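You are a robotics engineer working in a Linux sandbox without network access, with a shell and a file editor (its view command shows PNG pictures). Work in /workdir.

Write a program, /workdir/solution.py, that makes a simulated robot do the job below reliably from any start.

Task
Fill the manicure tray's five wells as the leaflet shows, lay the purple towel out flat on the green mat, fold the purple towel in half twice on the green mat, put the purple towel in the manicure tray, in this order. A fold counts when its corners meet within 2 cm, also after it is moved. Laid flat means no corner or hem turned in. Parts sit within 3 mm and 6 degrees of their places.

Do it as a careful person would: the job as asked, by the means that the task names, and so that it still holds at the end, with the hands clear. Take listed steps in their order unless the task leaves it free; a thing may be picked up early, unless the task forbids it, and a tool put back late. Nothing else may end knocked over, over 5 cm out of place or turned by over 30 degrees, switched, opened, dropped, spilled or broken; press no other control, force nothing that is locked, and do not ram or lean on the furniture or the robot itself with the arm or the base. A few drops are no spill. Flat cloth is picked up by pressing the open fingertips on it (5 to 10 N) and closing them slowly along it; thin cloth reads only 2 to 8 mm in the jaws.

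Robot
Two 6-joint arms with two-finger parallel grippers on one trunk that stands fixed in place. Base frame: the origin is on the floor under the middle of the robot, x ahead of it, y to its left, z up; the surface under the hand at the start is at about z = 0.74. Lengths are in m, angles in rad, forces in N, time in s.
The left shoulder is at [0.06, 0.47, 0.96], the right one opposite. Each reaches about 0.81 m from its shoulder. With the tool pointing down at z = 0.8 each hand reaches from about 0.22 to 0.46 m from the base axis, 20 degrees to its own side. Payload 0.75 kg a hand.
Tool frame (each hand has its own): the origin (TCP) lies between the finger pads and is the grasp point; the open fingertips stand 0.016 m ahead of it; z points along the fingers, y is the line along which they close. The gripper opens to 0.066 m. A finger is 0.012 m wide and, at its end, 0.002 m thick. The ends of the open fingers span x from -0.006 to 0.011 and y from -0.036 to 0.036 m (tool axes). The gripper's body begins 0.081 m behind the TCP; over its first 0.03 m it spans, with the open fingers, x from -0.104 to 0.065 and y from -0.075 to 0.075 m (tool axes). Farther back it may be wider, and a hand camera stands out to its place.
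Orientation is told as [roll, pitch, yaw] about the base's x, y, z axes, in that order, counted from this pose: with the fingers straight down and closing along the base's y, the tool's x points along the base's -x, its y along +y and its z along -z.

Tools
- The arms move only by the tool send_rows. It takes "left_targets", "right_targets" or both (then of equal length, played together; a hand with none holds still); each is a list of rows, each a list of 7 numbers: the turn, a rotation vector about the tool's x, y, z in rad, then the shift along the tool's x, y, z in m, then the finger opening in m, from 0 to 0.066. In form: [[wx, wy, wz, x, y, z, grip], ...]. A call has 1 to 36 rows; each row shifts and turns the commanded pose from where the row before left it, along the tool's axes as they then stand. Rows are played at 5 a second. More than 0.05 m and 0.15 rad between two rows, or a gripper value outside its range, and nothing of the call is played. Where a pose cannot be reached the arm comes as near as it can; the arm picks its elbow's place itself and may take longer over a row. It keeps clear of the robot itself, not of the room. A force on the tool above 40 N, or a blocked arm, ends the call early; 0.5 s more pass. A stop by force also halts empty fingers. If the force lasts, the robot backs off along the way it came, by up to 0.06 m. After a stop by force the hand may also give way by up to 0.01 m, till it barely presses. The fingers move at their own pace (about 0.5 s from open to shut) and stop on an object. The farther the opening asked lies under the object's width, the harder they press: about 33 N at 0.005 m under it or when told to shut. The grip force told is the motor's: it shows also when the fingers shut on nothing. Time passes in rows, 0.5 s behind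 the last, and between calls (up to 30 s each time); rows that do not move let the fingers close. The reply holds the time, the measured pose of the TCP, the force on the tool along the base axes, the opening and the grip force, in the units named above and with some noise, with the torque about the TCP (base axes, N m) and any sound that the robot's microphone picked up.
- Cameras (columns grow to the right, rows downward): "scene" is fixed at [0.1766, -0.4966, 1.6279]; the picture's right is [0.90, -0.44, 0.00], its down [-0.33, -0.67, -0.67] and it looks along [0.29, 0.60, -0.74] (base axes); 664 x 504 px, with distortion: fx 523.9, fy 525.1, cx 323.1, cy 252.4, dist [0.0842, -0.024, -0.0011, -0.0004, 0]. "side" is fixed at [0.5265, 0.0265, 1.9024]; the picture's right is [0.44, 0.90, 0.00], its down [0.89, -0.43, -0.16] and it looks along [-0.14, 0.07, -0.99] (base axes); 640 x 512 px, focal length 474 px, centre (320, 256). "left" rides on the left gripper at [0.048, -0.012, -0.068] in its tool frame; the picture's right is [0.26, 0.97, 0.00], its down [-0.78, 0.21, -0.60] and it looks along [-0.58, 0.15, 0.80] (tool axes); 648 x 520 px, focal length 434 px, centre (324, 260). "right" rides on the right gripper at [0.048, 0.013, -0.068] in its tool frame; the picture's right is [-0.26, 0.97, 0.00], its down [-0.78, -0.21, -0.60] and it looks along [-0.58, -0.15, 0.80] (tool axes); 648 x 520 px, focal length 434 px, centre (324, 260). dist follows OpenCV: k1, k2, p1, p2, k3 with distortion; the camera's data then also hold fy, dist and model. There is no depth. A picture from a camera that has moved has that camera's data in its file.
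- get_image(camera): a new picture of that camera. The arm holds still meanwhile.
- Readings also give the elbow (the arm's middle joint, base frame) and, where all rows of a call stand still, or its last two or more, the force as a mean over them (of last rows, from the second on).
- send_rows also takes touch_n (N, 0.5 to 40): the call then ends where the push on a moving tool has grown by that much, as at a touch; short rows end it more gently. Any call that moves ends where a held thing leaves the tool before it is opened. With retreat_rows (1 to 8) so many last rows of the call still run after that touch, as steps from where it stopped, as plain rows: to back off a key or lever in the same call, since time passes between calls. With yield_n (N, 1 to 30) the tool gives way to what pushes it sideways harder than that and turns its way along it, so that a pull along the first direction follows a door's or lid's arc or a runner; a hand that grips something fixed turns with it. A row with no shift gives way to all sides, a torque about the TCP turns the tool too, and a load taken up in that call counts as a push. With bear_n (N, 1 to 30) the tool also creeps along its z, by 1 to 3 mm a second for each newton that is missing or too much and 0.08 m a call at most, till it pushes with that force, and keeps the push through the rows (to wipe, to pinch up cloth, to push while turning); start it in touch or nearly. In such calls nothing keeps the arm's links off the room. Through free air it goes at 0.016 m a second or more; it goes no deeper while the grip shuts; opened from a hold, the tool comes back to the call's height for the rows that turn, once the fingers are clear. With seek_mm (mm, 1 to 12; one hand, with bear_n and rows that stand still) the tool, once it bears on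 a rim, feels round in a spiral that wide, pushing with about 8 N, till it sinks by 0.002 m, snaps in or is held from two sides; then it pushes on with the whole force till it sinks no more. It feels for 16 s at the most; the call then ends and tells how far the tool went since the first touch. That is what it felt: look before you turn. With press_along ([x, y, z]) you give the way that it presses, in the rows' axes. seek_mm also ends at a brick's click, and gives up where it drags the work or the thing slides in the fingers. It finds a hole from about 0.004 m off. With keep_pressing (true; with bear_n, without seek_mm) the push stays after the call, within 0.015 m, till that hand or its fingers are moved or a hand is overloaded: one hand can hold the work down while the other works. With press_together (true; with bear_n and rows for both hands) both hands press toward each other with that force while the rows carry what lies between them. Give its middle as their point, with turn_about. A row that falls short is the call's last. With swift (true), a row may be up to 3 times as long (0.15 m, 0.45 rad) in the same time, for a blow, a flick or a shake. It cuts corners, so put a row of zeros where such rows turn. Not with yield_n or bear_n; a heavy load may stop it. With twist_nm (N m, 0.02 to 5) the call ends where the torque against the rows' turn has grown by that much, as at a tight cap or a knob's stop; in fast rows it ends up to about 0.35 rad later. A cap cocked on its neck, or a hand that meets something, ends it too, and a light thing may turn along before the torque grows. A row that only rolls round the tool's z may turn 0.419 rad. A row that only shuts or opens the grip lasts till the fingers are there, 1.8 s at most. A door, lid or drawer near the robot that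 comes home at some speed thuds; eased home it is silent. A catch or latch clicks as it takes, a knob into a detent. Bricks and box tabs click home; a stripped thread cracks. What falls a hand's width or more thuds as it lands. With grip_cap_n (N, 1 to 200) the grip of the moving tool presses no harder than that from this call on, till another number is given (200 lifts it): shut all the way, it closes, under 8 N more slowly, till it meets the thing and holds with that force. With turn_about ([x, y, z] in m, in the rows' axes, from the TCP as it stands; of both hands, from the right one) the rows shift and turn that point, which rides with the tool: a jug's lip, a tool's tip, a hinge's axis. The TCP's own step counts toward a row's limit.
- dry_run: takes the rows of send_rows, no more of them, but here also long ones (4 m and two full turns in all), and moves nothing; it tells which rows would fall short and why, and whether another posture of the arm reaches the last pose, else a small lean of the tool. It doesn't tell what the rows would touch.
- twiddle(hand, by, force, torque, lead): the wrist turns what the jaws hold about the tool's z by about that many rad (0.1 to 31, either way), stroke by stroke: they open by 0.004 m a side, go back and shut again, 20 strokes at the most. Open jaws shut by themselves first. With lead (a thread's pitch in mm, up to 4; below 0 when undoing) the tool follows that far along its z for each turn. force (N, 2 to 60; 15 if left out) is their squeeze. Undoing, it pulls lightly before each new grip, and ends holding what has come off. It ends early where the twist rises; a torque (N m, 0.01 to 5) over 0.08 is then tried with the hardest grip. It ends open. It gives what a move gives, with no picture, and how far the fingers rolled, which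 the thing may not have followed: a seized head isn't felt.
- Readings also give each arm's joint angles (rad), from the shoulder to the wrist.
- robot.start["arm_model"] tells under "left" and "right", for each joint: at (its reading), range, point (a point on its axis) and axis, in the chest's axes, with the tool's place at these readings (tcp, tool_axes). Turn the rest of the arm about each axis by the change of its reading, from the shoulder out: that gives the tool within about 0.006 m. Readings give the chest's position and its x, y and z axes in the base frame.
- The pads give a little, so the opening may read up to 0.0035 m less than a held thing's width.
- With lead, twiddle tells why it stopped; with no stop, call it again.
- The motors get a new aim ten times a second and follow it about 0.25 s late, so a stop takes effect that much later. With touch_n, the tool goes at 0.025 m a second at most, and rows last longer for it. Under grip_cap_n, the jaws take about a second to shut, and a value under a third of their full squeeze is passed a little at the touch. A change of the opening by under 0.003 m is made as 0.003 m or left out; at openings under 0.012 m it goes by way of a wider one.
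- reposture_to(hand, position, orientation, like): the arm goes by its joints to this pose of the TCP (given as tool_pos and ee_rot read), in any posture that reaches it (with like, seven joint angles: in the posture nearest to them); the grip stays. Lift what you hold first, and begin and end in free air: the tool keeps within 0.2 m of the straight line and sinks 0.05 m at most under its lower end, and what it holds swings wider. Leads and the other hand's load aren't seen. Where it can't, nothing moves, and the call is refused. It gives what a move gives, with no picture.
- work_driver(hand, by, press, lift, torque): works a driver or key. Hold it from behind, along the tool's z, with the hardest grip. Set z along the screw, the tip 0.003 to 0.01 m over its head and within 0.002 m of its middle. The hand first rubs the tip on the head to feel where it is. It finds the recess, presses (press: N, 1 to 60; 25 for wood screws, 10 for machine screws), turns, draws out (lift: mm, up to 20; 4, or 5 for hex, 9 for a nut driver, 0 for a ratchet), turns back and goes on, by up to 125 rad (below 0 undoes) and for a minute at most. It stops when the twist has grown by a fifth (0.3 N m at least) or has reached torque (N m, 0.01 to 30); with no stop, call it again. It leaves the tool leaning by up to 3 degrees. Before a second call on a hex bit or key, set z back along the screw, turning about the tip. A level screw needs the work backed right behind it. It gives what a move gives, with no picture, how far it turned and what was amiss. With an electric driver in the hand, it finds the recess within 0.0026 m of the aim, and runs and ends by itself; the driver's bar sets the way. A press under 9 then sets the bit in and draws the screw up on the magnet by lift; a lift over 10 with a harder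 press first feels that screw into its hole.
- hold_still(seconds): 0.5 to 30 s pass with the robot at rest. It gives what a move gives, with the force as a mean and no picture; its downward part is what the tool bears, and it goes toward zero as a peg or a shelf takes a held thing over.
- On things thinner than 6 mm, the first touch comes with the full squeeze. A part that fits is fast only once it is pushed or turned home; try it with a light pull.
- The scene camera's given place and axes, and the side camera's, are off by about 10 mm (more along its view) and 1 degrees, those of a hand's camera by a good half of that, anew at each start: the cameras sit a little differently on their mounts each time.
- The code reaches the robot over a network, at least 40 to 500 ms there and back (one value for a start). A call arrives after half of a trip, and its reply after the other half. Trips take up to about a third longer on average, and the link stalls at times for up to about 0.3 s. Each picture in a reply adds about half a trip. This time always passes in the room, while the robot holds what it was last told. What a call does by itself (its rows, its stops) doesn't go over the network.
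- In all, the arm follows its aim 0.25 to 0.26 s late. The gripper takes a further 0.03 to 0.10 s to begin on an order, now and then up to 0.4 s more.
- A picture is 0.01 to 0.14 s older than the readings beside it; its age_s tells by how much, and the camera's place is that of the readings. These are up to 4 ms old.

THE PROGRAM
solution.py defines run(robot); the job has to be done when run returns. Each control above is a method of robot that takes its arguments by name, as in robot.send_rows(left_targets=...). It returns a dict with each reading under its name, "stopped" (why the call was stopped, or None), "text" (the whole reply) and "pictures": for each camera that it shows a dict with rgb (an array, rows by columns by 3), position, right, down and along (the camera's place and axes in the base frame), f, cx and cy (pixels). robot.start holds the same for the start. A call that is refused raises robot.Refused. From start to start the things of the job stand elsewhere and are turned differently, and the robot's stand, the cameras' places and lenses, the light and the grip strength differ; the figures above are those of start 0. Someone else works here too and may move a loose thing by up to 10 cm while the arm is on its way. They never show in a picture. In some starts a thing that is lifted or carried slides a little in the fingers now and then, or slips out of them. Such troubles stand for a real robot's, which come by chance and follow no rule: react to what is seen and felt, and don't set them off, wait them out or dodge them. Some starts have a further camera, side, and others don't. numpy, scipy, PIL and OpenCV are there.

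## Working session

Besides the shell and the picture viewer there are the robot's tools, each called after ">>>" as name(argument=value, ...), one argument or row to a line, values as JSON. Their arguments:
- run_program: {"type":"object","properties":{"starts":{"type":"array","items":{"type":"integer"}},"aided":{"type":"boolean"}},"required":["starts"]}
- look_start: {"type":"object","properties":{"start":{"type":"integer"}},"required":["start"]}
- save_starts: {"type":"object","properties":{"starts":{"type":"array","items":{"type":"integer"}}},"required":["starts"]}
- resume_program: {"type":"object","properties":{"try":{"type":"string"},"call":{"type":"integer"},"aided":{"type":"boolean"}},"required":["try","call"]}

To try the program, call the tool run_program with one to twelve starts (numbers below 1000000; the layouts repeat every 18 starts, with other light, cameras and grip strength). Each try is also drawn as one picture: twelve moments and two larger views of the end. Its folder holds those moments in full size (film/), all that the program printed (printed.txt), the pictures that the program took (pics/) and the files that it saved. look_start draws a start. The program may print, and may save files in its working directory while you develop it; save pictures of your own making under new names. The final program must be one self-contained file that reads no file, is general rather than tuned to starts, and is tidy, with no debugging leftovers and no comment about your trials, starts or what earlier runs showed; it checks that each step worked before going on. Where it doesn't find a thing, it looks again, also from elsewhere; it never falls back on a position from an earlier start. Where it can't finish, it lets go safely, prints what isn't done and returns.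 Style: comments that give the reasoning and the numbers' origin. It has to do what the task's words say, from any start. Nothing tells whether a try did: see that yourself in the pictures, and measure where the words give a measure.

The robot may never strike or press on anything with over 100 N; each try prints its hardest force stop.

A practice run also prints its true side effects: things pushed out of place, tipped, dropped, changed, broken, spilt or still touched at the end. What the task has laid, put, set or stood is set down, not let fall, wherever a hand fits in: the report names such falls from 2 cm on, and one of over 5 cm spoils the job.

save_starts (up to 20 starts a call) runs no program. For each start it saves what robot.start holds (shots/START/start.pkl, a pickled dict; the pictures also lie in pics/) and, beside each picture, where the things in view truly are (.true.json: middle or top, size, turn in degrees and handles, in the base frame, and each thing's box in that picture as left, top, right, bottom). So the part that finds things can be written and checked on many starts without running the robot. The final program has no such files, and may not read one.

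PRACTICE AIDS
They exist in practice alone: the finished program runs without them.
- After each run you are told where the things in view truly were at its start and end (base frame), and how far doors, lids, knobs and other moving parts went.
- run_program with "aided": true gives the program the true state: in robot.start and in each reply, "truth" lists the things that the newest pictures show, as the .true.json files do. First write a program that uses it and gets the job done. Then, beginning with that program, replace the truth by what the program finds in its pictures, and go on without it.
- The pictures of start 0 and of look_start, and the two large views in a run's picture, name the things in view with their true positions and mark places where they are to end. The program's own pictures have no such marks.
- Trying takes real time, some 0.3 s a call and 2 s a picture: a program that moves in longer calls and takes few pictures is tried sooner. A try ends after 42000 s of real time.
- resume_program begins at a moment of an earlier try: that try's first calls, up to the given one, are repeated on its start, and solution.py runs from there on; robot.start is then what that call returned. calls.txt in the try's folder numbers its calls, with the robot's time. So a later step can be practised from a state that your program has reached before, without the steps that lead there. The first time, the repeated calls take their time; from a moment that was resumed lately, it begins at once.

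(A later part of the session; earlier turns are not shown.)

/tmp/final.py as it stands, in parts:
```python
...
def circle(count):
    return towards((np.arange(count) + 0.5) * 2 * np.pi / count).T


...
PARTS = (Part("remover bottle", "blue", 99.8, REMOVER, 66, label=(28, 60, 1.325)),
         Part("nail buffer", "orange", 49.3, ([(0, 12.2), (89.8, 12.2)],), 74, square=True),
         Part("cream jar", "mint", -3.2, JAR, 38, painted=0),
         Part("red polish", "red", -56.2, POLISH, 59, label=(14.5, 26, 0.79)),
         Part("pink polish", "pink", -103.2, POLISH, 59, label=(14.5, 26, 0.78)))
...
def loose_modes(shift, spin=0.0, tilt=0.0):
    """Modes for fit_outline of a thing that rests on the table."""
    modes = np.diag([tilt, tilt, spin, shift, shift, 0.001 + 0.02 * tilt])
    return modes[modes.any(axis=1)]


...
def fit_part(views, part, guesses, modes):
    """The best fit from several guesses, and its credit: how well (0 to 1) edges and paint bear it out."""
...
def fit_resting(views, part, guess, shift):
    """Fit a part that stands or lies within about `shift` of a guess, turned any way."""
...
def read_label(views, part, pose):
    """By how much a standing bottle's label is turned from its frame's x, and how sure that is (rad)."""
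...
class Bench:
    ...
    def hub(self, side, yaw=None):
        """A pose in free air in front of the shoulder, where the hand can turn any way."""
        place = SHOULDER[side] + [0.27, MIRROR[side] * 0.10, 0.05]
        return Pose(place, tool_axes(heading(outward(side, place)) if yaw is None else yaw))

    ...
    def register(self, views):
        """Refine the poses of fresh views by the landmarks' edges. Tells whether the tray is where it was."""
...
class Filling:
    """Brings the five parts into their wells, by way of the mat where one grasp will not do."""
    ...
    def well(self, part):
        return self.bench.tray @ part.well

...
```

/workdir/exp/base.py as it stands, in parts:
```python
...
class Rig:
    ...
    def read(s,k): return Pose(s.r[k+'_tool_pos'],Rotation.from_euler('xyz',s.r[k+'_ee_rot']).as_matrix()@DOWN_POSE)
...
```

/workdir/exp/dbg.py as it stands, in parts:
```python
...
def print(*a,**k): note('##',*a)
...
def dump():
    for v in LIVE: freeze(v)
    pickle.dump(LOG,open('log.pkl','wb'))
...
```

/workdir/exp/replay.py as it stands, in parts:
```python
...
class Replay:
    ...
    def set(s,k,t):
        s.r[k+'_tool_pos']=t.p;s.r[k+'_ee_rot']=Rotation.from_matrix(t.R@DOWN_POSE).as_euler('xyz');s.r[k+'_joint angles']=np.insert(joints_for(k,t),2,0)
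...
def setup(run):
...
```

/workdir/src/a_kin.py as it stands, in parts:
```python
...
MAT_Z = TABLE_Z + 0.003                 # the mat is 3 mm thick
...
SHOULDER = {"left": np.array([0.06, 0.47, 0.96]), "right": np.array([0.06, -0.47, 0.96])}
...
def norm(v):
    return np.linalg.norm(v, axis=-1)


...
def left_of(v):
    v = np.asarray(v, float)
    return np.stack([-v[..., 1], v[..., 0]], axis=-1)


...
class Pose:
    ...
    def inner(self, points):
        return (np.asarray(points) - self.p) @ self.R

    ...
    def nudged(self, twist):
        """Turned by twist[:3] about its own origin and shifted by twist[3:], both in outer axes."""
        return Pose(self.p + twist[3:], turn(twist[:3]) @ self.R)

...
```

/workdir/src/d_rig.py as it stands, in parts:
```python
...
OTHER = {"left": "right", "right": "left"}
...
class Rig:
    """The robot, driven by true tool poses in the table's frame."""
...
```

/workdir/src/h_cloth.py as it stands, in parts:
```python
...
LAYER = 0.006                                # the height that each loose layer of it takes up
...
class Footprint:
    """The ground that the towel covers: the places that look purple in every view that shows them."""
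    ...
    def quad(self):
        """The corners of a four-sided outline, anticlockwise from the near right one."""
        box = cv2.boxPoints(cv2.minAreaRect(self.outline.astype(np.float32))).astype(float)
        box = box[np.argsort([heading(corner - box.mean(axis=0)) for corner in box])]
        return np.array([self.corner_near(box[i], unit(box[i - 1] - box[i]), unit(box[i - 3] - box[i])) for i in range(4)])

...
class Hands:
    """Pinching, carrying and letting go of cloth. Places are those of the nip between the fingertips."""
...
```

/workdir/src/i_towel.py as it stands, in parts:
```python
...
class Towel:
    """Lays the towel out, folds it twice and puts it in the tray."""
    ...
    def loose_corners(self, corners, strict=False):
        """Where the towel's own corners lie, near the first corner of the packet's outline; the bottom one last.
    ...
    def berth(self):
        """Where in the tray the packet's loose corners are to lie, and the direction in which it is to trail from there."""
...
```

View /workdir/v/m.png

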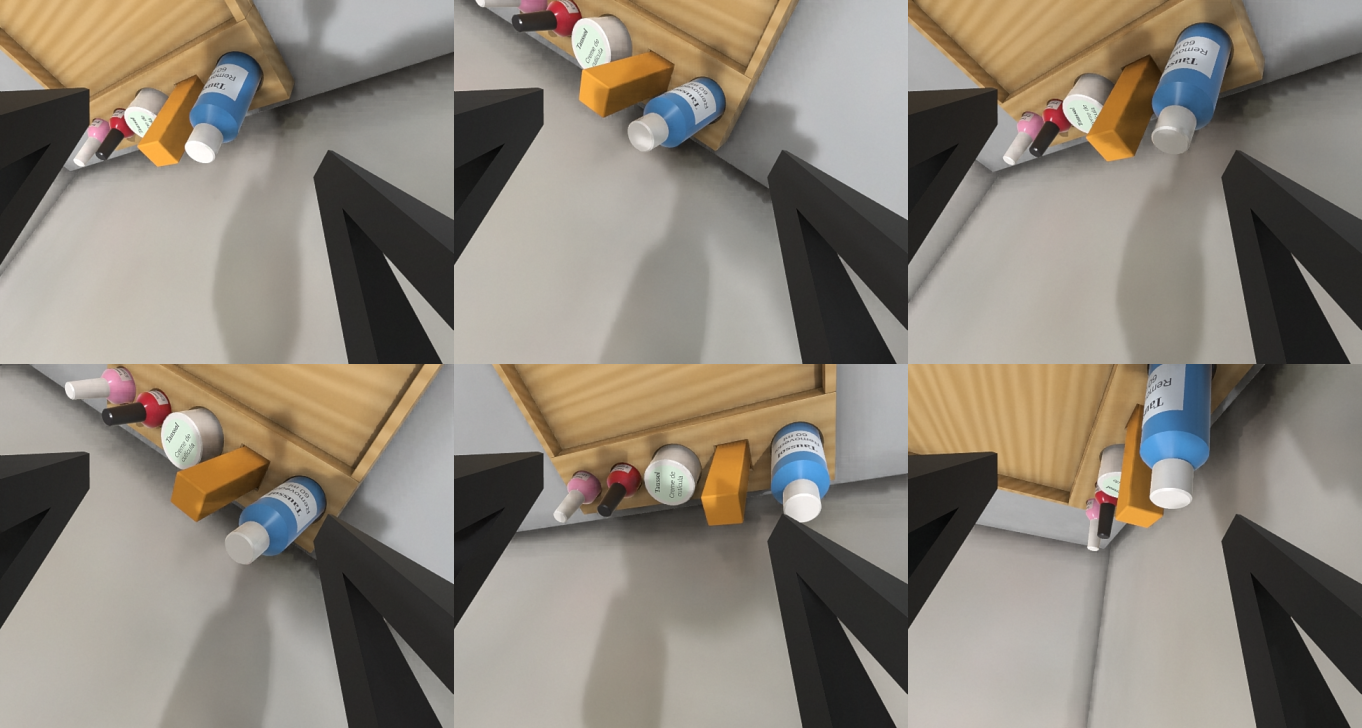

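```bash
cd /workdir && cat /tmp/z0?.txt; sed -n 1,215p src/e_parts.py; sed -n 30,63p src/f_bench.py
```

```text
1017 [0.509 0.071 0.74 ] [0.638 0.479 0.74 ] 88.68938575278801 3.5407345294952393
1020 [0.512 0.118 0.74 ] [0.648 0.511 0.74 ] 93.11928264768858 3.6113076210021973
1027 [0.506 0.121 0.74 ] [0.584 0.524 0.74 ] -87.08051365046654 4.346697568893433
1022 [0.561 0.066 0.74 ] [0.625 0.481 0.74 ] -1.3666651675410695 3.481095314025879


# ======================================================================================
# The five parts, and finding them in pictures
# ======================================================================================

TRAY_TOP = LANDMARKS["tray"][2]
COMPARTMENT = ((-0.130, -0.12), (0.068, 0.12))   # for the towel, in the tray's frame
TRAY_FLOOR = 0.006                               # of that compartment
WELL_X, WELL_FLOOR = 0.1027, 0.008               # the row of wells


def circle(count):
    return towards((np.arange(count) + 0.5) * 2 * np.pi / count).T


class Part:
    """A part as a stack of convex pieces. Its frame stands in its foot, x pointing at the label."""

    def __init__(self, name, paint, well_y, profiles, grip_z, painted=-1, square=False, label=None):
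        """All lengths in mm. `profiles` holds (height, radius) rows for each piece, top piece first;
        `painted` tells which piece has the paint; `label` is (from z, to z, half its angle)."""
        self.name, self.paint, self.square = name, paint, square
        self.profiles = [np.array(profile) / 1000 for profile in profiles]
        ring = 0.88 * np.sign(circle(16)) + 0.12 * circle(16) if square else circle(32)   # rounded corners
        self.solids = [np.vstack([at_height(ring * r, z) for z, r in profile]) for profile in self.profiles]
        self.skin = np.vstack([at_height(ring[::len(ring) // 8] * r, z) for profile in self.profiles
                               for a, b in zip(profile, profile[1:]) for z, r in np.linspace(a, b, 3)])
        self.height, self.radius = np.vstack(self.profiles).max(axis=0)
        self.grip_z = grip_z / 1000
        self.grip_width = self.width_at(self.grip_z - TIP)   # the fingertips meet the widest place
        self.label = label and (label[0] / 1000, label[1] / 1000, label[2])
        # The leaflet shows the labels facing the towel's compartment.
        self.well = Pose([WELL_X, well_y / 1000, WELL_FLOOR], turn_z(np.pi))
        heights, radii = self.profiles[painted].T
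        radius, (low, high) = radii.max(), heights[radii == radii.max()]
        self.middle = UP * (low + high) / 2
        self.within = at_height(circle(12)[np.arange(12) * 5 % 12] * 0.6 * radius,
                                self.middle[2] + np.linspace(-0.42, 0.42, 12) * (high - low))
        # From straight above, the paint shows only in a ring round the cap.
        self.swatches = np.vstack([self.within, at_height(circle(6) * 0.88 * radius, high)])

    def width_at(self, z):
        return 2 * np.interp(z, *np.vstack(self.profiles[::-1]).T)

    def distance(self, points):
        radial = np.abs(points[:, :2]).max(axis=1) if self.square else norm(points[:, :2])
        flat = np.c_[radial, points[:, 2]]
        return np.min([box_distance(flat, (-1, profile[0, 0]), profile.max(axis=0)[::-1])
                       for profile in self.profiles], axis=0)


# In the order of the leaflet's steps, each with the well that the leaflet gives it.
# The shapes are measured in close-up pictures.
REMOVER = ([(82, 10.5), (98, 10.5), (99, 9.7)], [(0, 17), (1, 17.8), (72, 17.8), (82, 10.5)])
JAR = ([(39.9, 17.9), (40, 17.9)], [(0, 22.1), (24, 22.6), (38, 22.6), (39.9, 20.8)])
POLISH = ([(37, 7.9), (69, 6.4), (70, 5.7)], [(0, 13.5), (1, 14.4), (29, 14.4), (37, 8)])
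PARTS = (Part("remover bottle", "blue", 99.8, REMOVER, 66, label=(28, 60, 1.325)),
         Part("nail buffer", "orange", 49.3, ([(0, 12.2), (89.8, 12.2)],), 74, square=True),
         Part("cream jar", "mint", -3.2, JAR, 38, painted=0),
         Part("red polish", "red", -56.2, POLISH, 59, label=(14.5, 26, 0.79)),
         Part("pink polish", "pink", -103.2, POLISH, 59, label=(14.5, 26, 0.78)))


def turn_wells_forward(views, place):
    """Of the four ways round that the nearly square tray may lie, the one whose wells show.

    An empty well is darker than the wood round it, and a filled one is not wood at all.
    """
    inside, outside = (np.vstack([part.well.p[:2] + circle(12) * (part.radius + beyond) for part in PARTS])
                       for beyond in (-0.003, 0.006))
    shifts = Grid((-0.02, -0.02), (0.021, 0.021), 0.003).xy.reshape(-1, 1, 2)
    best = (-np.inf, None)
    for yaw in place[2] + np.arange(4) * np.pi / 2:
        score = 0
        for view in views:
            wood = np.where(view.paint("wood") & ~view.hidden, np.log(view.value + 0.02), np.nan)
            pixels = [view.project(at_height(spots @ turn_z(yaw)[:2, :2].T + place[:2] + shifts, TABLE_Z + TRAY_TOP))
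                      for spots in (outside, inside)]
            step = np.nan_to_num(sample(wood, pixels[0]) - sample(wood, pixels[1])) * view.shows(pixels[0])
            score = score + np.clip(step, -0.3, 0.3).sum(axis=1)
        if score.max() > best[0]:
            best = (score.max(), np.r_[place[:2] + shifts[score.argmax(), 0], wrap(yaw)])
    return best[1]


def rim(view, part, pose):
    """Points (in the part's frame) round its pieces' outlines in a view, with their outward normals."""
    points, normals, in_front = [], [], []
    for corners in part.solids:
        pixels = view.project(pose.outer(corners))
        ring = cv2.convexHull(pixels.astype(np.float32), returnPoints=False)[:, 0]
        ring = np.r_[ring, ring[0]]
        sides = np.diff(pixels[ring], axis=0)
        run = np.r_[0, np.cumsum(norm(sides))]
        count = 96 // len(part.solids)
        along = np.interp((np.arange(count) + 0.5) * run[-1] / count, run, np.arange(len(run)))
        i = np.minimum(along.astype(int), len(sides) - 1)
        spots = corners[ring[i]] + (along - i)[:, None] * (corners[ring[i + 1]] - corners[ring[i]])
        seen = view.project(pose.outer(spots))
        sunk = np.all(np.abs(view.tray.inner(pose.outer(spots))) < LANDMARKS["tray"] * [0.5, 0.5, 1], axis=1)
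        keep = view.shows(seen, 6) & ~(sunk & upright(pose))
        for cover in in_front:
            keep &= hull_gap(seen, cover) > 1
        points.append(spots[keep])
        normals.append(-left_of(unit(sides[i]))[keep])
        in_front.append(pixels)
    return np.vstack(points), np.vstack(normals)


def edge_strength(view, pixels, normals):
    """How clearly (0 to 1) the colour changes across each pixel along its normal."""
    before, after = (sample(view.rgb, pixels + sign * normals) + 0.04 for sign in (-1, 1))
    bright = [colour.sum(axis=-1, keepdims=True) for colour in (before, after)]
    # Tint counts for more than brightness, which shadows change too.
    step = np.hypot(8 * norm(after / bright[1] - before / bright[0]), np.log(bright[1] / bright[0])[..., 0])
    return step / (step + 0.25) * view.shows(pixels)


TRIAL_STEPS = np.random.default_rng(0).normal(size=(3000, 8)) * np.linspace(0, 1.5, 3000)[:, None] ** 0.5


def fit_outline(views, part, guess, modes):
    """The pose near `guess` at which a part's outline lies on edges in the views.

    Each row of `modes` is a twist by which the guess may well be off. Also returns the share
    of the outline that found an edge.
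    """
    modes = np.asarray(modes, float)
    off, support, ticks = np.zeros(len(modes)), 0.0, np.arange(-30, 31)
    # Rounds of random search, each narrower, settle which edges are meant; least squares finish.
    for breadth in (1.0, 0.4, 0.15, 0, 0):
        pose = guess.nudged(off @ modes)
        rates, strengths, noises = [], [], []
        for view in views:
            points, normals = rim(view, part, pose)
            pixels = view.project(pose.outer(points))
            moved = [view.project(pose.nudged(0.01 * mode).outer(points)) - pixels for mode in modes]
            rate = (np.array(moved) * normals).sum(axis=-1).T / 0.01
            noise = np.hypot(0.5, 0.0004 / view.pixel_size(pose.p))   # pixels; includes the camera's play
            tick = np.maximum(0.08 * breadth * norm(rate), 0.12 * noise)
            where = pixels[:, None] + (tick[:, None] * ticks)[..., None] * normals[:, None]
            strengths.append(edge_strength(view, where, (np.maximum(tick, max(noise, 1))[:, None] * normals)[:, None]))
            rates.append(rate / tick[:, None])
            noises.append(noise / tick)
        if sum(map(len, rates)) < 12:
            return guess, 0.0
        rates, strengths, noises = np.vstack(rates), np.vstack(strengths), np.concatenate(noises)
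        rows = np.arange(len(rates))
        if breadth:
            trials = TRIAL_STEPS[:, :len(modes)] * breadth
            reached = np.clip(np.round(trials @ rates.T).astype(int), ticks[0], ticks[-1]) - ticks[0]
            scores = ndimage.gaussian_filter1d(strengths, 1.5, axis=1)[rows, reached].sum(axis=1)
            off = off + trials[np.argmax(scores - 0.5 * ((off + trials) ** 2).sum(axis=1))]
            continue
        peaks = strengths == ndimage.maximum_filter1d(strengths, 13, axis=1)
        nearest = np.argmax(peaks * strengths / (1 + (ticks / (2 * noises[:, None])) ** 2), axis=1)
        errors, clear = ticks[nearest] / noises, strengths[rows, nearest]
        slopes = rates / noises[:, None]
        weighted = slopes.T * (0.3 * clear / (1 + (errors / 2) ** 2) ** 2)
        off = off + np.linalg.solve(weighted @ slopes + np.eye(len(off)), weighted @ errors - off)
        support = np.mean((np.abs(errors) < 2.2) & (clear > 0.17))
    return guess.nudged(off @ modes), float(support)


def loose_modes(shift, spin=0.0, tilt=0.0):
    """Modes for fit_outline of a thing that rests on the table."""
    modes = np.diag([tilt, tilt, spin, shift, shift, 0.001 + 0.02 * tilt])
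    return modes[modes.any(axis=1)]


def painted_share(views, masks, points, fewest=2):
    """For each point, the share of the views showing it (`fewest` at least) in which it has the paint."""
    votes = seen = 0
    for view, mask in zip(views, masks):
        pixels = view.project(points)
        shown = view.shows(pixels)
        votes, seen = votes + shown * sample(mask.view(np.uint8), pixels), seen + shown
    return votes / np.maximum(seen, fewest)


def best_views(views, point, count):
    """The nearest views that show a point."""
    showing = [view for view in views if view.shows(view.project([point]), 15)[0]]
    return sorted(showing, key=lambda view: view.pixel_size(point))[:count]


def upright(pose):
    return pose.R[2, 2] > 0.97


def fit_part(views, part, guesses, modes):
    """The best fit from several guesses, and its credit: how well (0 to 1) edges and paint bear it out."""
    pose, support = max((fit_outline(views, part, guess, modes) for guess in guesses), key=lambda fit: fit[1])
    views = [view for view in views if view.shows(view.project(pose.outer(part.swatches))).any()]
    if not views:
        return pose, support
    share = painted_share(views, [view.paint(part.paint) for view in views], pose.outer(part.swatches), 1)
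    # A label, a cap or a glint may take up much of the paint, so the best spots count.
    return pose, support * min(1.0, np.sort(share)[-3:].mean() / 0.45)


def fit_resting(views, part, guess, shift):
    """Fit a part that stands or lies within about `shift` of a guess, turned any way."""
    if not upright(guess):
        return fit_part(views, part, [guess], loose_modes(shift, 0.15, 0.1))
    spins = np.arange(5) * np.pi / 10 if part.square else [0.0]
    return fit_part(views, part, [Pose(guess.p, guess.R @ turn_z(spin)) for spin in spins],
                    loose_modes(shift, 0.12 * part.square))


def lying_postures(part):
    """The part on its side at the origin, pointing in each of 16 directions."""
    axes = [turn_z(yaw) @ turn([0, np.pi / 2, 0]) for yaw in np.arange(16) * np.pi / 8]
    return [Pose(UP * part.radius - R @ part.middle, R) for R in axes]

    @property
    def tray(self):
        return self.cal.frame("tray")

    def ground(self, xy):
        """The points of the table, the mat or the tray that lie at these places."""
        points = at_height(xy, TABLE_Z)
        for landmark, size in LANDMARKS.items():
            local = self.cal.frame(landmark).inner(points)[..., :2]
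            points[..., 2] = np.where(np.all(np.abs(local) < size[:2] / 2, axis=-1), TABLE_Z + size[2], points[..., 2])
        sunken = box_distance(self.tray.inner(points)[..., :2], *COMPARTMENT) < 0
        points[..., 2] = np.where(sunken, TABLE_Z + TRAY_FLOOR, points[..., 2])
        return points

    # ---- clearance ----

    def gap(self, points, ignore=(), ground=True):
        """The least distance from these points to anything known."""
        local = self.mat.inner(points)
        gaps = [WALL_Y - local[:, 1], box_distance(local, *OTHER_KIT), box_distance(points, *PLINTH)]
        for foot, y_from, y_to in BOARDS:
            front = (foot - local[:, 0]) * np.cos(BOARD_SLOPE) + local[:, 2] * np.sin(BOARD_SLOPE)
            gaps.append(np.max([front, y_from - local[:, 1], local[:, 1] - y_to, local[:, 2] - BOARD_HEIGHT], axis=0))
        if ground:
            gaps.append(points[:, 2] - MAT_Z)
        if "tray" not in ignore:
            size = LANDMARKS["tray"]
            gaps.append(box_distance(self.tray.inner(points), size * [-0.5, -0.5, 0], size * [0.5, 0.5, 1]))
        gaps += [part.distance(pose.inner(points)) for part, pose in self.places.items() if part not in ignore]
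        if self.heap is not None:   # soft, and known only by a hull that is too large
            gaps.append(0.004 + self.heap.query(points, distance_upper_bound=0.04)[0])
        return float(np.min(gaps))
```

```bash
cd /workdir && python3 - <<'EOF'
exec(open('exp/replay.py').read())
rb=Replay('109_start1025')
for i in range(len(rb.files)-72,len(rb.files)):
    m=rb.meta[i]
    if rb.cam[i] in SHOULDER: print(i,rb.cam[i][0],'%.2f %.2f %.2f'%tuple(np.array(m['position'])-[0,0,.74]),end=' | ')
    else: print(i,rb.cam[i],end=' | ')
EOF
```

```text
98 l 0.49 0.50 0.17 | 99 l 0.55 0.46 0.26 | 100 l 0.55 0.44 0.23 | 101 l 0.51 0.56 0.21 | 102 l 0.55 0.40 0.20 | 103 l 0.50 0.49 0.17 | 104 l 0.54 0.35 0.21 | 105 l 0.52 0.47 0.20 | 106 l 0.54 0.32 0.21 | 107 l 0.53 0.43 0.20 | 108 l 0.53 0.43 0.20 | 109 r 0.28 -0.37 0.34 | 110 r 0.47 -0.19 0.54 | 111 l 0.56 0.12 0.43 | 112 l 0.23 0.43 0.27 | 113 l 0.50 0.39 0.27 | 114 scene | 115 side | 116 l 0.52 0.07 0.35 | 117 l 0.49 0.15 0.39 | 118 l 0.16 0.19 0.45 | 119 r 0.16 -0.07 0.45 | 120 l 0.34 0.13 0.41 | 121 r 0.56 -0.23 0.47 | 122 l 0.36 0.04 0.52 | 123 r 0.34 -0.20 0.45 | 124 l 0.15 0.01 0.50 | 125 r 0.54 -0.23 0.47 | 126 l 0.52 0.29 0.55 | 127 r 0.37 -0.14 0.39 | 128 l 0.18 0.00 0.54 | 129 r 0.41 -0.28 0.45 | 130 l 0.29 0.07 0.50 | 131 r 0.48 -0.13 0.37 | 132 l 0.20 0.01 0.48 | 133 r 0.48 -0.15 0.47 | 134 r 0.40 -0.23 0.24 | 135 r 0.41 -0.25 0.32 | 136 r 0.32 -0.01 0.42 | 137 l 0.46 0.14 0.39 | 138 l 0.42 0.36 0.40 | 139 r 0.44 -0.10 0.32 | 140 l 0.35 0.02 0.15 | 141 l 0.29 0.04 0.16 | 142 l 0.24 0.10 0.15 | 143 l 0.22 0.15 0.12 | 144 r 0.24 -0.03 0.11 | 145 r 0.39 -0.06 0.09 | 146 l 0.47 0.38 0.54 | 147 r 0.43 -0.10 0.36 | 148 l 0.48 0.56 0.44 | 149 scene | 150 side | 151 l 0.46 0.41 0.42 | 152 l 0.41 0.35 0.40 | 153 l 0.47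 0.34 0.33 | 154 l 0.48 0.30 0.15 | 155 l 0.42 0.32 0.16 | 156 l 0.36 0.37 0.15 | 157 l 0.25 0.40 0.09 | 158 l 0.38 0.25 0.07 | 159 l 0.55 0.22 0.10 | 160 l 0.49 0.50 0.17 | 161 l 0.55 0.46 0.25 | 162 l 0.55 0.45 0.22 | 163 l 0.51 0.56 0.21 | 164 l 0.55 0.40 0.20 | 165 l 0.49 0.50 0.16 | 166 l 0.54 0.36 0.21 | 167 l 0.52 0.47 0.20 | 168 l 0.54 0.32 0.21 | 169 l 0.53 0.44 0.19 | 
```

```bash
cd /workdir && cat > exp/z1.py <<'EOF'
exec(open('exp/replay.py').read())
fc,gc=find_corners,ground_corners;G={}
def find_corners(v,f): G['f']=f;G['c']=fc(v,f);return G['c']
def ground_corners(v,f,g): G['g']=gc(v,f,g);return G['g']
for s in os.environ['S'].split():
    rb,rig,B,view=setup('109_start'+s);n=len(rb.files)
    z=np.array([m['position'][2]-.74 for m in rb.meta]);groups=[];i=100
    B.places={p:B.tray@p.well for p in PARTS}
    T=Towel.__new__(Towel);T.bench,T.rig=B,rig;T.hands=Hands.__new__(Hands)
    while i<n:
        if z[i]<.135 and z[i-1]<.23 and z[i-2]<.23:
            a=i
            while z[a-1]<.225 and a>i-3: a-=1
            b=a+3
            while b<n and z[b]<.15 and b<a+6: b+=1
            groups.append((a,b));i=b+1
        else: i+=1
    out=[]
    for a,b in groups:
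        try:
            k=a-1
            while k>a-3 and rb.cam[k-1] in SHOULDER: k-=1
            tray=norm(np.array(rb.meta[a+1]['position'][:2])-B.tray.p[:2])<.26
            pre=[view(j) for j in range(k if tray else a-2,a)];B.register(pre)
            q=Footprint(pre,MAT_Z+2*LAYER).quad();way=T.berth()[1] if tray else np.ones(2)
            q=np.roll(q,-np.argmin(q@way),0)
            T.hands.close_posts=lambda *x:[(rb.cam[j],None) for j in range(a,b)]
            rb.i=a;lk=Rig.look
            def look(k,p=None): rb.set(OTHER[k],B.hub(OTHER[k]));return lk(rig,k)
            rig.look=look
            try: r='%2.0f'%(1000*pdist(T.loose_corners(q,tray)).max())
            except Setback as e: r=str(e)[4:10]
            del rig.look
            (c,pl),g=G['c'],G['g'];o=np.argsort(-c[:,2]);ref=c[o[0],:2]
            out.append((a,b,tray,q,c,pl,g))
            print(s,'%4d'%a,'T' if tray else 'm',r,'|',' '.join('%d,%d,z%d%s'%(*np.round(1000*(c[j,:2]-ref)),round(1000*c[j,2]+18),'' if pl[j]>.24 else '?') for j in o),'| g',' '.join('%d,%d'%tuple(np.round(1000*(x-ref))) for x in g),flush=True)
        except Exception as e: print(s,a,'ERR',e,flush=True)
    pickle.dump(out,open(f'/tmp/cor_{s}.pkl','wb'))
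EOF
cat > exp/z2.py <<'EOF'
exec(open('exp/replay.py').read())
rb,rig,B,view=setup('109_start1017');n=len(rb.files);F=Filling(B)
for j in range(n-20,n-6,2): B.register([view(j),view(j+1)])
B.places={p:B.tray@p.well for p in PARTS}
for k,part in enumerate(PARTS[:3]):
    V=[view(n-6+2*k),view(n-5+2*k)];print(B.register(V));w=F.well(part)
    for vs in (V,V[:1],V[1:]):
        p,c=fit_resting(vs,part,w,.003);print(part.name,len(vs),1000*w.inner(p.p),c,end=' ')
        cocked=[p.nudged(np.r_[0.3*a,0,0.004*left_of(a),0.006]) for a in circle(6)]
        t,tc=fit_part(vs,part,[p]+cocked,loose_modes(.003,.1,.15));print('tilt',1000*w.inner(t.p),np.arccos(t.R[2,2]),tc)
EOF
export OMP_NUM_THREADS=1 OPENBLAS_NUM_THREADS=1
while pgrep -f "python3 -$" >/dev/null; do sleep 1; done
(S="1027 1016 1018 1023 1024" python3 - < exp/z1.py > /tmp/z1a.txt 2>&1 &); python3 - < exp/z2.py; (S="1020 1026 1021 1019 1022 1025" python3 - < exp/z1.py > /tmp/z1b.txt 2>&1 &); sleep 15; cat /tmp/z1?.txt
```

```text
True
remover bottle 2 [ 2.397 -0.269  0.498] 0.9727891156462585 tilt [ 2.168 -0.576  0.645] 0.004564814839535891 0.9931972789115646
remover bottle 1 [ 2.485 -0.598  0.702] 0.9864864864864865 tilt [ 2.918 -1.795  2.063] 0.00729927712589541 0.9864864864864865
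remover bottle 1 [ 2.725 -0.352  0.784] 0.9863013698630136 tilt [ 3.391 -1.275  2.791] 0.009970347382901857 1.0
True
nail buffer 2 [ 2.381 -1.797  0.762] 0.920863309352518 tilt [ 3.836 -2.938  0.749] 0.025509545947891323 0.927536231884058
nail buffer 1 [ 1.748 -1.044  0.348] 0.8695652173913043 tilt [ 2.974 -0.898  1.701] 0.028653204686096032 0.8857142857142857
nail buffer 1 [ 2.443 -1.821  0.637] 1.0 tilt [ 3.871 -2.979  1.65 ] 0.007865026263841385 1.0
True
cream jar 2 [0.104 0.784 0.391] 0.6887417218543046 tilt [-4.066  3.094  4.283] 0.26800974013602585 0.6197916666666666
cream jar 1 [0.515 0.58  0.382] 0.9868421052631579 tilt [0.149 0.807 0.926] 0.02501233404150319 0.9868421052631579
cream jar 1 [-1.197  3.155  1.243] 0.44 tilt [-0.206 -2.352 14.935] 0.4318768605231058 0.0
1027  143 m 22 | 0,0,z26 8,-21,z20 9,-22,z14? 0,-22,z12 0,-17,z9 | g 5,-20
1027  174 m 20 | 0,0,z27 4,4,z26? 2,-11,z14 7,-19,z9 16,-19,z8? 3,-11,z2 | g 3,-12
1027  246 m 25 | 0,0,z32? -1,-1,z26 10,-24,z20 10,-23,z12 -4,-20,z8 -7,-12,z2 | g -7,-13
1027  292 m 13 | 0,0,z23 -7,-11,z18 1,-11,z6? | g 6,-7
1027  306 T 20 | 0,0,z24 0,-8,z16 -2,1,z14? 11,-10,z5 | g 3,8 11,-7
1027  361 m 20 | 0,0,z36? 2,0,z29 -5,-19,z15 8,1,z14? 4,-20,z9? | g 9,-16
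1027  395 m 21 | 0,0,z32 0,1,z24? 6,-7,z17 5,-4,z9 | g 21,3
1027  449 m corner | 0,0,z18? 5,-2,z17 -13,18,z15 -5,-9,z12 | g 5,-10
1027  483 m 31 | 0,0,z35 -4,-31,z11 -6,-24,z3 | g -7,-24
1027  519 m 29 | 0,0,z26? 2,9,z21 -1,-1,z20 -1,-20,z12 10,-17,z11? 4,2,z8? | g 0,-15
1027  569 m 21 | 0,0,z20 10,-24,z20? 10,-19,z17 3,-18,z9 7,-19,z2 | g 6,-19 7,-19
1027  603 m 25 | 0,0,z38 0,-5,z27? 2,-25,z14 12,-24,z12? 1,-17,z2 | g 1,-18
1027  651 m 30 | 0,0,z20 -3,-13,z15 4,-30,z9 1,-25,z6 | g 2,-25
1020  138 m 24 | 0,0,z24 0,6,z23? 14,-15,z17 10,-12,z15? 8,-23,z9 6,-20,z2 | g 6,-21
1020  184 m 12 | 0,0,z26 1,-11,z24? 1,2,z20? -1,-10,z17 | g 2,2
1020  197 T 19 | 0,0,z19? 2,-9,z14 | g 5,10 5,9 19,-2
1020  230 m 28 | 0,0,z33? 15,-16,z33? -2,1,z27 15,-19,z20 16,-20,z14 2,-14,z11? 6,-17,z8 -9,-10,z6 | g -9,-10 -8,-10
1020  278 m 17 | 0,0,z26 -8,-14,z12 | g 3,-4 8,-9
1020  292 T 14 | 0,0,z27 -2,3,z16 -4,-11,z8 | g 3,-1
1020  337 m 23 | 0,0,z24 8,-16,z17 8,-22,z12 7,-10,z12 -4,-22,z2 10,-22,z2? | g -4,-22
1020  384 m 16 | 0,0,z21? 2,7,z20 -1,1,z14 | g 4,14 15,3
1020  398 T corner | 0,0,z14 4,-1,z5 | g 6,6 17,4 23,1
1020  436 m 32 | 0,0,z27? 5,-18,z21 1,0,z20 5,-18,z14 26,-20,z3? | g 14,-12 26,-20
1020  468 m 17 | 0,0,z23 7,-8,z15 -1,1,z15? 0,0,z8 | g 0,8 1,7
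```

```bash
cd /workdir && while pgrep -f "python3 -$" >/dev/null; do sleep 1; done; (tail -n +14 /tmp/z1a.txt; tail -n +12 /tmp/z1b.txt) | cut -c3-
```

```text
27  687 m 35 | 0,0,z35? -2,0,z29 7,-12,z14 11,-32,z8 -1,-23,z3 | g -2,-23 15,-27
27  747 m 31 | 0,0,z33 1,31,z23 4,6,z23 -3,7,z14 5,10,z9? 2,8,z2? | g 0,9
27  781 m 25 | 0,0,z20 -11,22,z18 -24,50,z15? -7,1,z14 -15,1,z11 -19,7,z3 | g -18,7
27  829 m 43 | 0,0,z24 6,-23,z20 7,-23,z12 -1,-40,z11 3,-43,z5 -1,10,z5? | g 4,-41 4,-42
27  889 m 28 | 0,0,z21 10,-24,z18 6,-27,z12 11,-22,z6 2,-26,z3 | g 2,-26 2,-26
27  931 m 10 | 0,0,z27? 1,-21,z20 -5,-27,z8 5,-19,z6? | g -4,-17 -4,-18
27  945 T bottom | 0,0,z31 -3,1,z25 -4,-15,z16 -4,6,z13? -12,6,z13? -8,-21,z7 -5,-13,z7? -9,-10,z7? | g -6,-18
27  992 m 26 | 0,0,z21 -9,-6,z11 -15,1,z6 -22,13,z3 | g -22,14 -9,6
27 1042 m 24 | 0,0,z23 0,-16,z20 1,-15,z14? -6,-23,z9 -10,-18,z5 | g -9,-19
20  520 m 25 | 0,0,z21 -4,-9,z21 -3,-3,z17? -6,-24,z8 | g -4,-17
20  574 m 13 | 0,0,z20 4,-11,z15 | g 13,-4
20  588 T corner | 0,0,z16 4,-8,z5 | g 8,0 16,-3
26  168 m 17 | 0,0,z29? 2,5,z27 0,3,z14? 6,-1,z14 1,4,z6 -3,14,z3 | g -3,13
26  182 T 20 | 0,0,z19 5,-4,z13 2,17,z-2? | g 1,15 13,4
26  249 m 10 | 0,0,z32? 1,0,z24 -2,-3,z17 -3,-6,z8 -4,-1,z8? -8,3,z3 | g -8,3
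26  263 T 17 | 0,0,z31 -1,2,z22 -2,1,z16 -4,-1,z8 -11,13,z2 | g -11,12
26  340 m 30 | 0,0,z27? 1,0,z20 1,-8,z9 28,-14,z6 | g 6,-6
26  376 m 27 | 0,0,z21? 2,-14,z14 -1,-23,z11 -25,-11,z5 | g -25,-11
26  419 m 19 | 0,0,z21 9,-17,z21 5,-14,z15? 11,-17,z12? 4,-13,z8 | g 4,-11
```

```bash
cd /workdir && for i in $(seq 90); do grep -q ^1025 /tmp/z1b.txt && break; sleep 1; done; sleep 2; (tail -n +23 /tmp/z1a.txt; tail -n +22 /tmp/z1b.txt) | cut -c3-
```

```text
27 1072 m 30 | 0,0,z24 -3,1,z18? -2,-9,z14 2,-30,z6 | g 2,-27
27 1140 m corner | 0,0,z20 45,-24,z12? 5,-14,z11 8,-24,z5 | g 10,-24 24,-23
27 1190 m 33 | 0,0,z24? 3,-11,z17 1,2,z17 3,-27,z5 7,-10,z5? 3,-8,z2 | g 5,-27 20,-25
27 1232 m 21 | 0,0,z21 7,-13,z15 1,-17,z8 | g 4,-12 13,-15 14,-16
16  142 m 20 | 0,0,z29 7,-17,z26? 3,-14,z21? 7,-19,z20 2,-15,z15? 3,-19,z6 -2,15,z5? | g 2,-17
16  182 m 15 | 0,0,z29 4,-7,z11 | g 4,6 14,3
16  195 T 19 | 0,0,z21 6,-6,z10 | g 12,9 19,-1
18 97 ERR the towel is not to be seen there
18  158 m 13 | 0,0,z21 -1,42,z15? 7,-9,z9 4,-5,z6 | g 5,4
18  171 T 13 | 0,0,z22? -59,-2,z21 -61,4,z16? -50,-9,z7 | g -52,2 -46,-4
18  208 m 26 | 0,0,z26 8,-8,z23 9,-8,z15 12,-23,z11 4,-15,z5 3,1,z3? | g 5,-16
18  252 m 12 | 0,0,z30? -46,-1,z23? -41,-9,z21 5,-11,z18? -43,-10,z15 -46,-3,z14? -41,-9,z6 -47,1,z2 | g -47,0 -47,0
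18  265 T 14 | 0,0,z22 4,-7,z10 1,7,z1 | g 1,7 1,6 14,2
18  302 m 13 | 0,0,z29 3,0,z20 8,-7,z14? 6,-10,z8 8,0,z8? -1,0,z3 | g -1,0
18  315 T 17 | 0,0,z24 8,-6,z18? 8,-7,z7 -1,6,z2 | g 0,5 10,2 15,-1
23  151 m 22 | 0,0,z27 1,5,z26 -12,-9,z15 -3,-11,z8 -47,6,z3? | g -2,-6 10,-9
23  184 m 17 | 0,0,z30 -1,-1,z24 -2,-17,z14 -3,4,z12? -2,-12,z3 | g -2,-13
23  197 T bottom | 0,0,z24 7,-16,z13 | g 15,-12
23  232 m 15 | 0,0,z29? 1,0,z21 6,-10,z12 5,-3,z9 | g 8,-1 15,-5
23  246 T 15 | 0,0,z19 3,-8,z14 | g 7,-1 14,-3
23  256 T corner | 0,0,z40 25,56,z2? | g 28,18
23 261 ERR index 0 is out of bounds for axis 0 with size 0
23 269 ERR index 0 is out of bounds for axis 0 with size 0
23  274 T corner | 0,0,z25? 9,-79,z18 1,-82,z13? 9,-81,z11? | g 
23 290 ERR index 0 is out of bounds for axis 0 with size 0
23  292 m corner | 0,0,z20 | g 
24  157 m 21 | 0,0,z23 -4,-4,z11 15,-11,z5 | g 0,4 16,-9
24  189 m 16 | 0,0,z23 7,-3,z23? -1,-6,z12? 7,-13,z12 -3,-5,z6 | g 12,-8
24  203 T 23 | 0,0,z18 9,-11,z8 1,2,z2 | g 1,1 23,-2
24  236 m 17 | 0,0,z24 34,-11,z20? -4,-13,z12 1,-17,z9 | g 5,-12
24  249 T 18 | 0,0,z21 -1,-12,z13 7,-15,z8 | g 6,-6 16,-9
26  433 T bottom | 0,0,z24 11,-13,z18 12,-13,z7 | g 16,-8
26  468 m 21 | 0,0,z21 -2,21,z18? 1,0,z14 -3,3,z11 | g 8,5
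26  524 m 16 | 0,0,z30 -6,-8,z18? -4,-15,z6 -9,-5,z3 | g -9,-6
26  538 T 15 | 0,0,z25 -3,-3,z10 0,-11,z4 -5,3,z2 | g -3,3 1,-9
21 100 ERR the towel is not to be seen there
21  158 m 25 | 0,0,z24 10,-21,z21 11,-22,z15 -6,-19,z9 -8,-15,z2 | g -8,-15
21  204 m 18 | 0,0,z29 1,-2,z18? -11,-14,z17 -10,-11,z5 | g -8,-8
21  217 T bottom | 0,0,z27 -1,3,z16 -5,-10,z14 | g -3,-4
21  269 m 19 | 0,0,z32 3,-3,z24? -1,-17,z17 2,-18,z11? | g 11,-15
21  302 m 18 | 0,0,z27 1,0,z18 -11,-13,z15 | g -7,-3
21  316 T 27 | 0,0,z24 -8,2,z16? -7,-8,z10 | g -9,19 -6,-1
21  348 m 24 | 0,0,z27? -1,-1,z21? 9,-22,z15 -3,5,z12? 0,0,z11 -3,-7,z5 2,-7,z5 | g -3,-7
21  380 m 17 | 0,0,z24? -5,13,z24? 2,-2,z17 3,0,z6 | g 6,0
21  392 T corner | 0,0,z30 10,-14,z4 | g 7,-1 10,-11
21 398 ERR index 0 is out of bounds for axis 0 with size 0
21 402 ERR the towel is not to be seen there
21 407 ERR index 0 is out of bounds for axis 0 with size 0
21  412 T corner | 0,0,z28? | g 
21 417 ERR index 0 is out of bounds for axis 0 with size 0
21 422 ERR the towel is not to be seen there
21 427 ERR index 0 is out of bounds for axis 0 with size 0
21  432 T corner | 0,0,z-2 | g 
21 437 ERR index 0 is out of bounds for axis 0 with size 0
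21 443 ERR index 0 is out of bounds for axis 0 with size 0
21 448 ERR the towel is not to be seen there
21 453 ERR index 0 is out of bounds for axis 0 with size 0
21 458 ERR the towel is not to be seen there
21 463 ERR index 0 is out of bounds for axis 0 with size 0
21 468 ERR index 0 is out of bounds for axis 0 with size 0
21 473 ERR index 0 is out of bounds for axis 0 with size 0
21  478 T corner | 0,0,z13? | g 
21 483 ERR index 0 is out of bounds for axis 0 with size 0
21 488 ERR index 0 is out of bounds for axis 0 with size 0
21 493 ERR index 0 is out of bounds for axis 0 with size 0
21 498 ERR the towel is not to be seen there
21 503 ERR index 0 is out of bounds for axis 0 with size 0
21 508 ERR index 0 is out of bounds for axis 0 with size 0
19  144 m 27 | 0,0,z26? 5,-1,z23 11,-10,z12 6,1,z9 -3,12,z3 | g -3,13
19  176 m 22 | 0,0,z26 -1,2,z18 3,-6,z14 2,4,z6? | g 0,15 14,8
19  214 m 19 | 0,0,z26 5,-18,z18 -1,-9,z11 -3,-8,z2 | g -3,-9 -3,-9
19  229 T bottom | 0,0,z24 11,-17,z13 2,-15,z8 | g 5,-10
19  266 m 18 | 0,0,z33? 0,7,z30 -3,-11,z11 | g 10,-2
19  281 T 21 | 0,0,z21 3,-11,z10 | g 13,7 17,-1 20,-7
19  317 m 15 | 0,0,z30 1,-1,z24? -6,-14,z11 | g 1,-1
19  332 T 22 | 0,0,z22 -2,-11,z10 | g 9,0 19,-6
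19  365 m 11 | 0,0,z21 3,-8,z6 -1,2,z2 | g -1,1
19  379 T corner | 0,0,z14 8,-5,z5 | g 7,7 28,4
19  414 m 18 | 0,0,z26 -1,-16,z18 2,1,z17? -1,-15,z11? -9,-16,z8 -10,-10,z6? | g -8,-7
19  428 T 17 | 0,0,z24 7,-15,z11 -3,-15,z5 | g -1,-3 0,-11
22 99 ERR the towel is not to be seen there
22 101 ERR the towel is not to be seen there
22  156 m 22 | 0,0,z24 -8,-7,z15 -14,12,z3 | g -14,12 4,0
22  190 m 17 | 0,0,z29 -8,-10,z12 | g -8,7 -3,-2
22  204 T 20 | 0,0,z24 -3,-5,z8 -9,14,z2 | g -9,14 -3,4
22  238 m 19 | 0,0,z26 0,-1,z18? -11,-16,z15 | g -7,1
22  272 m 16 | 0,0,z26 -2,5,z24 -5,-6,z18 -3,-2,z15? -16,0,z14? -11,-4,z5 -15,7,z5? -6,-5,z2? | g -15,7 -6,-3
22  286 T 20 | 0,0,z24? -5,-1,z18 -10,-3,z5 -16,12,z-1 | g -16,11 -9,-1
22  324 m 47 | 0,0,z38 43,-20,z35 5,-19,z29 3,-27,z9 | g 5,-24
22  376 m 15 | 0,0,z32? 1,-1,z26 -2,-10,z14 2,-16,z5 -7,-8,z3 | g -8,-8
22  389 T 16 | 0,0,z25 -2,-5,z13 1,-11,z5 -7,2,z2 | g -7,2 6,-7
25  140 m 17 | 0,0,z26? 7,-1,z23 -6,-8,z15 25,-10,z8? -8,6,z6? -1,-7,z3? | g -7,8 3,-3
25  154 T 16 | 0,0,z22 -7,-6,z13 -11,10,z5 -5,-5,z4 | g -3,5
```

```bash
cd /workdir && cat > exp/z3.py <<'EOF'
exec(open('exp/replay.py').read())
s,a=os.environ['S'].split();a=int(a)
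rb,rig,B,view=setup('109_start'+s);F=Filling(B)
B.places={p:B.tray@p.well for p in PARTS}
for j in range(a-14,a-6,2): B.register([view(j),view(j+1)])
ims=[]
for k,part in enumerate(PARTS[:3]):
    V=[view(a+2*k),view(a+1+2*k)];print(s,B.register(V),end=' ');w=F.well(part)
    p,c=fit_resting(V,part,w,.003);print(part.name,1000*w.inner(p.p),'%.2f'%c,end=' ')
    cocked=[p.nudged(np.r_[0.3*x,0,0.004*left_of(x),0.006]) for x in circle(6)]
    t,tc=fit_part(V,part,[p]+cocked,loose_modes(.003,.1,.15));print('tilt',1000*w.inner(t.p),'%.2f %.2f'%(np.arccos(t.R[2,2]),tc),part.label and read_label(V,part,p))
    ims+=[cv2.resize(cv2.imread(rb.files[a+2*k+j]),None,fx=.42,fy=.42,interpolation=cv2.INTER_AREA) for j in (0,1)]
cv2.imwrite(f'/tmp/{s}.png',np.hstack(ims))
EOF
export OMP_NUM_THREADS=1 OPENBLAS_NUM_THREADS=1
S="1021 397" python3 - < exp/z3.py & S="1023 252" python3 - < exp/z3.py; wait; python3 -c "
import cv2,numpy as np
cv2.imwrite('v/m.png',np.vstack([cv2.imread('/tmp/%d.png'%s) for s in (1021,1023)]))"
```

```text
1021 True remover bottle [-0.923 -0.118 -0.726] 0.91 tilt [-0.67  -0.891 -0.693] 0.01 0.93 (np.float64(0.4668755749084831), np.float64(0.017453292519943542))
1021 True nail buffer [-0.454 -1.119 -1.146] 1.00 tilt [ 0.017 -1.727 -1.187] 0.01 1.00 None
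1021 True cream jar [ 1.944 -2.115  1.004] 0.76 tilt [-1.433 -0.063  6.083] 0.35 0.00 None
1023 True remover bottle [ 0.065 -0.154 -0.966] 0.99 tilt [ 1.028 -0.336 -0.985] 0.01 0.99 (np.float64(0.021816615649928955), np.float64(0.06108652381980173))
1023 True nail buffer [ 0.121 -0.94  -1.212] 0.93 tilt [ 0.312 -0.715 -1.312] 0.00 0.92 None
1023 True cream jar [2.248 0.371 1.937] 0.50 tilt [4.144 0.512 9.002] 0.31 0.69 None
```

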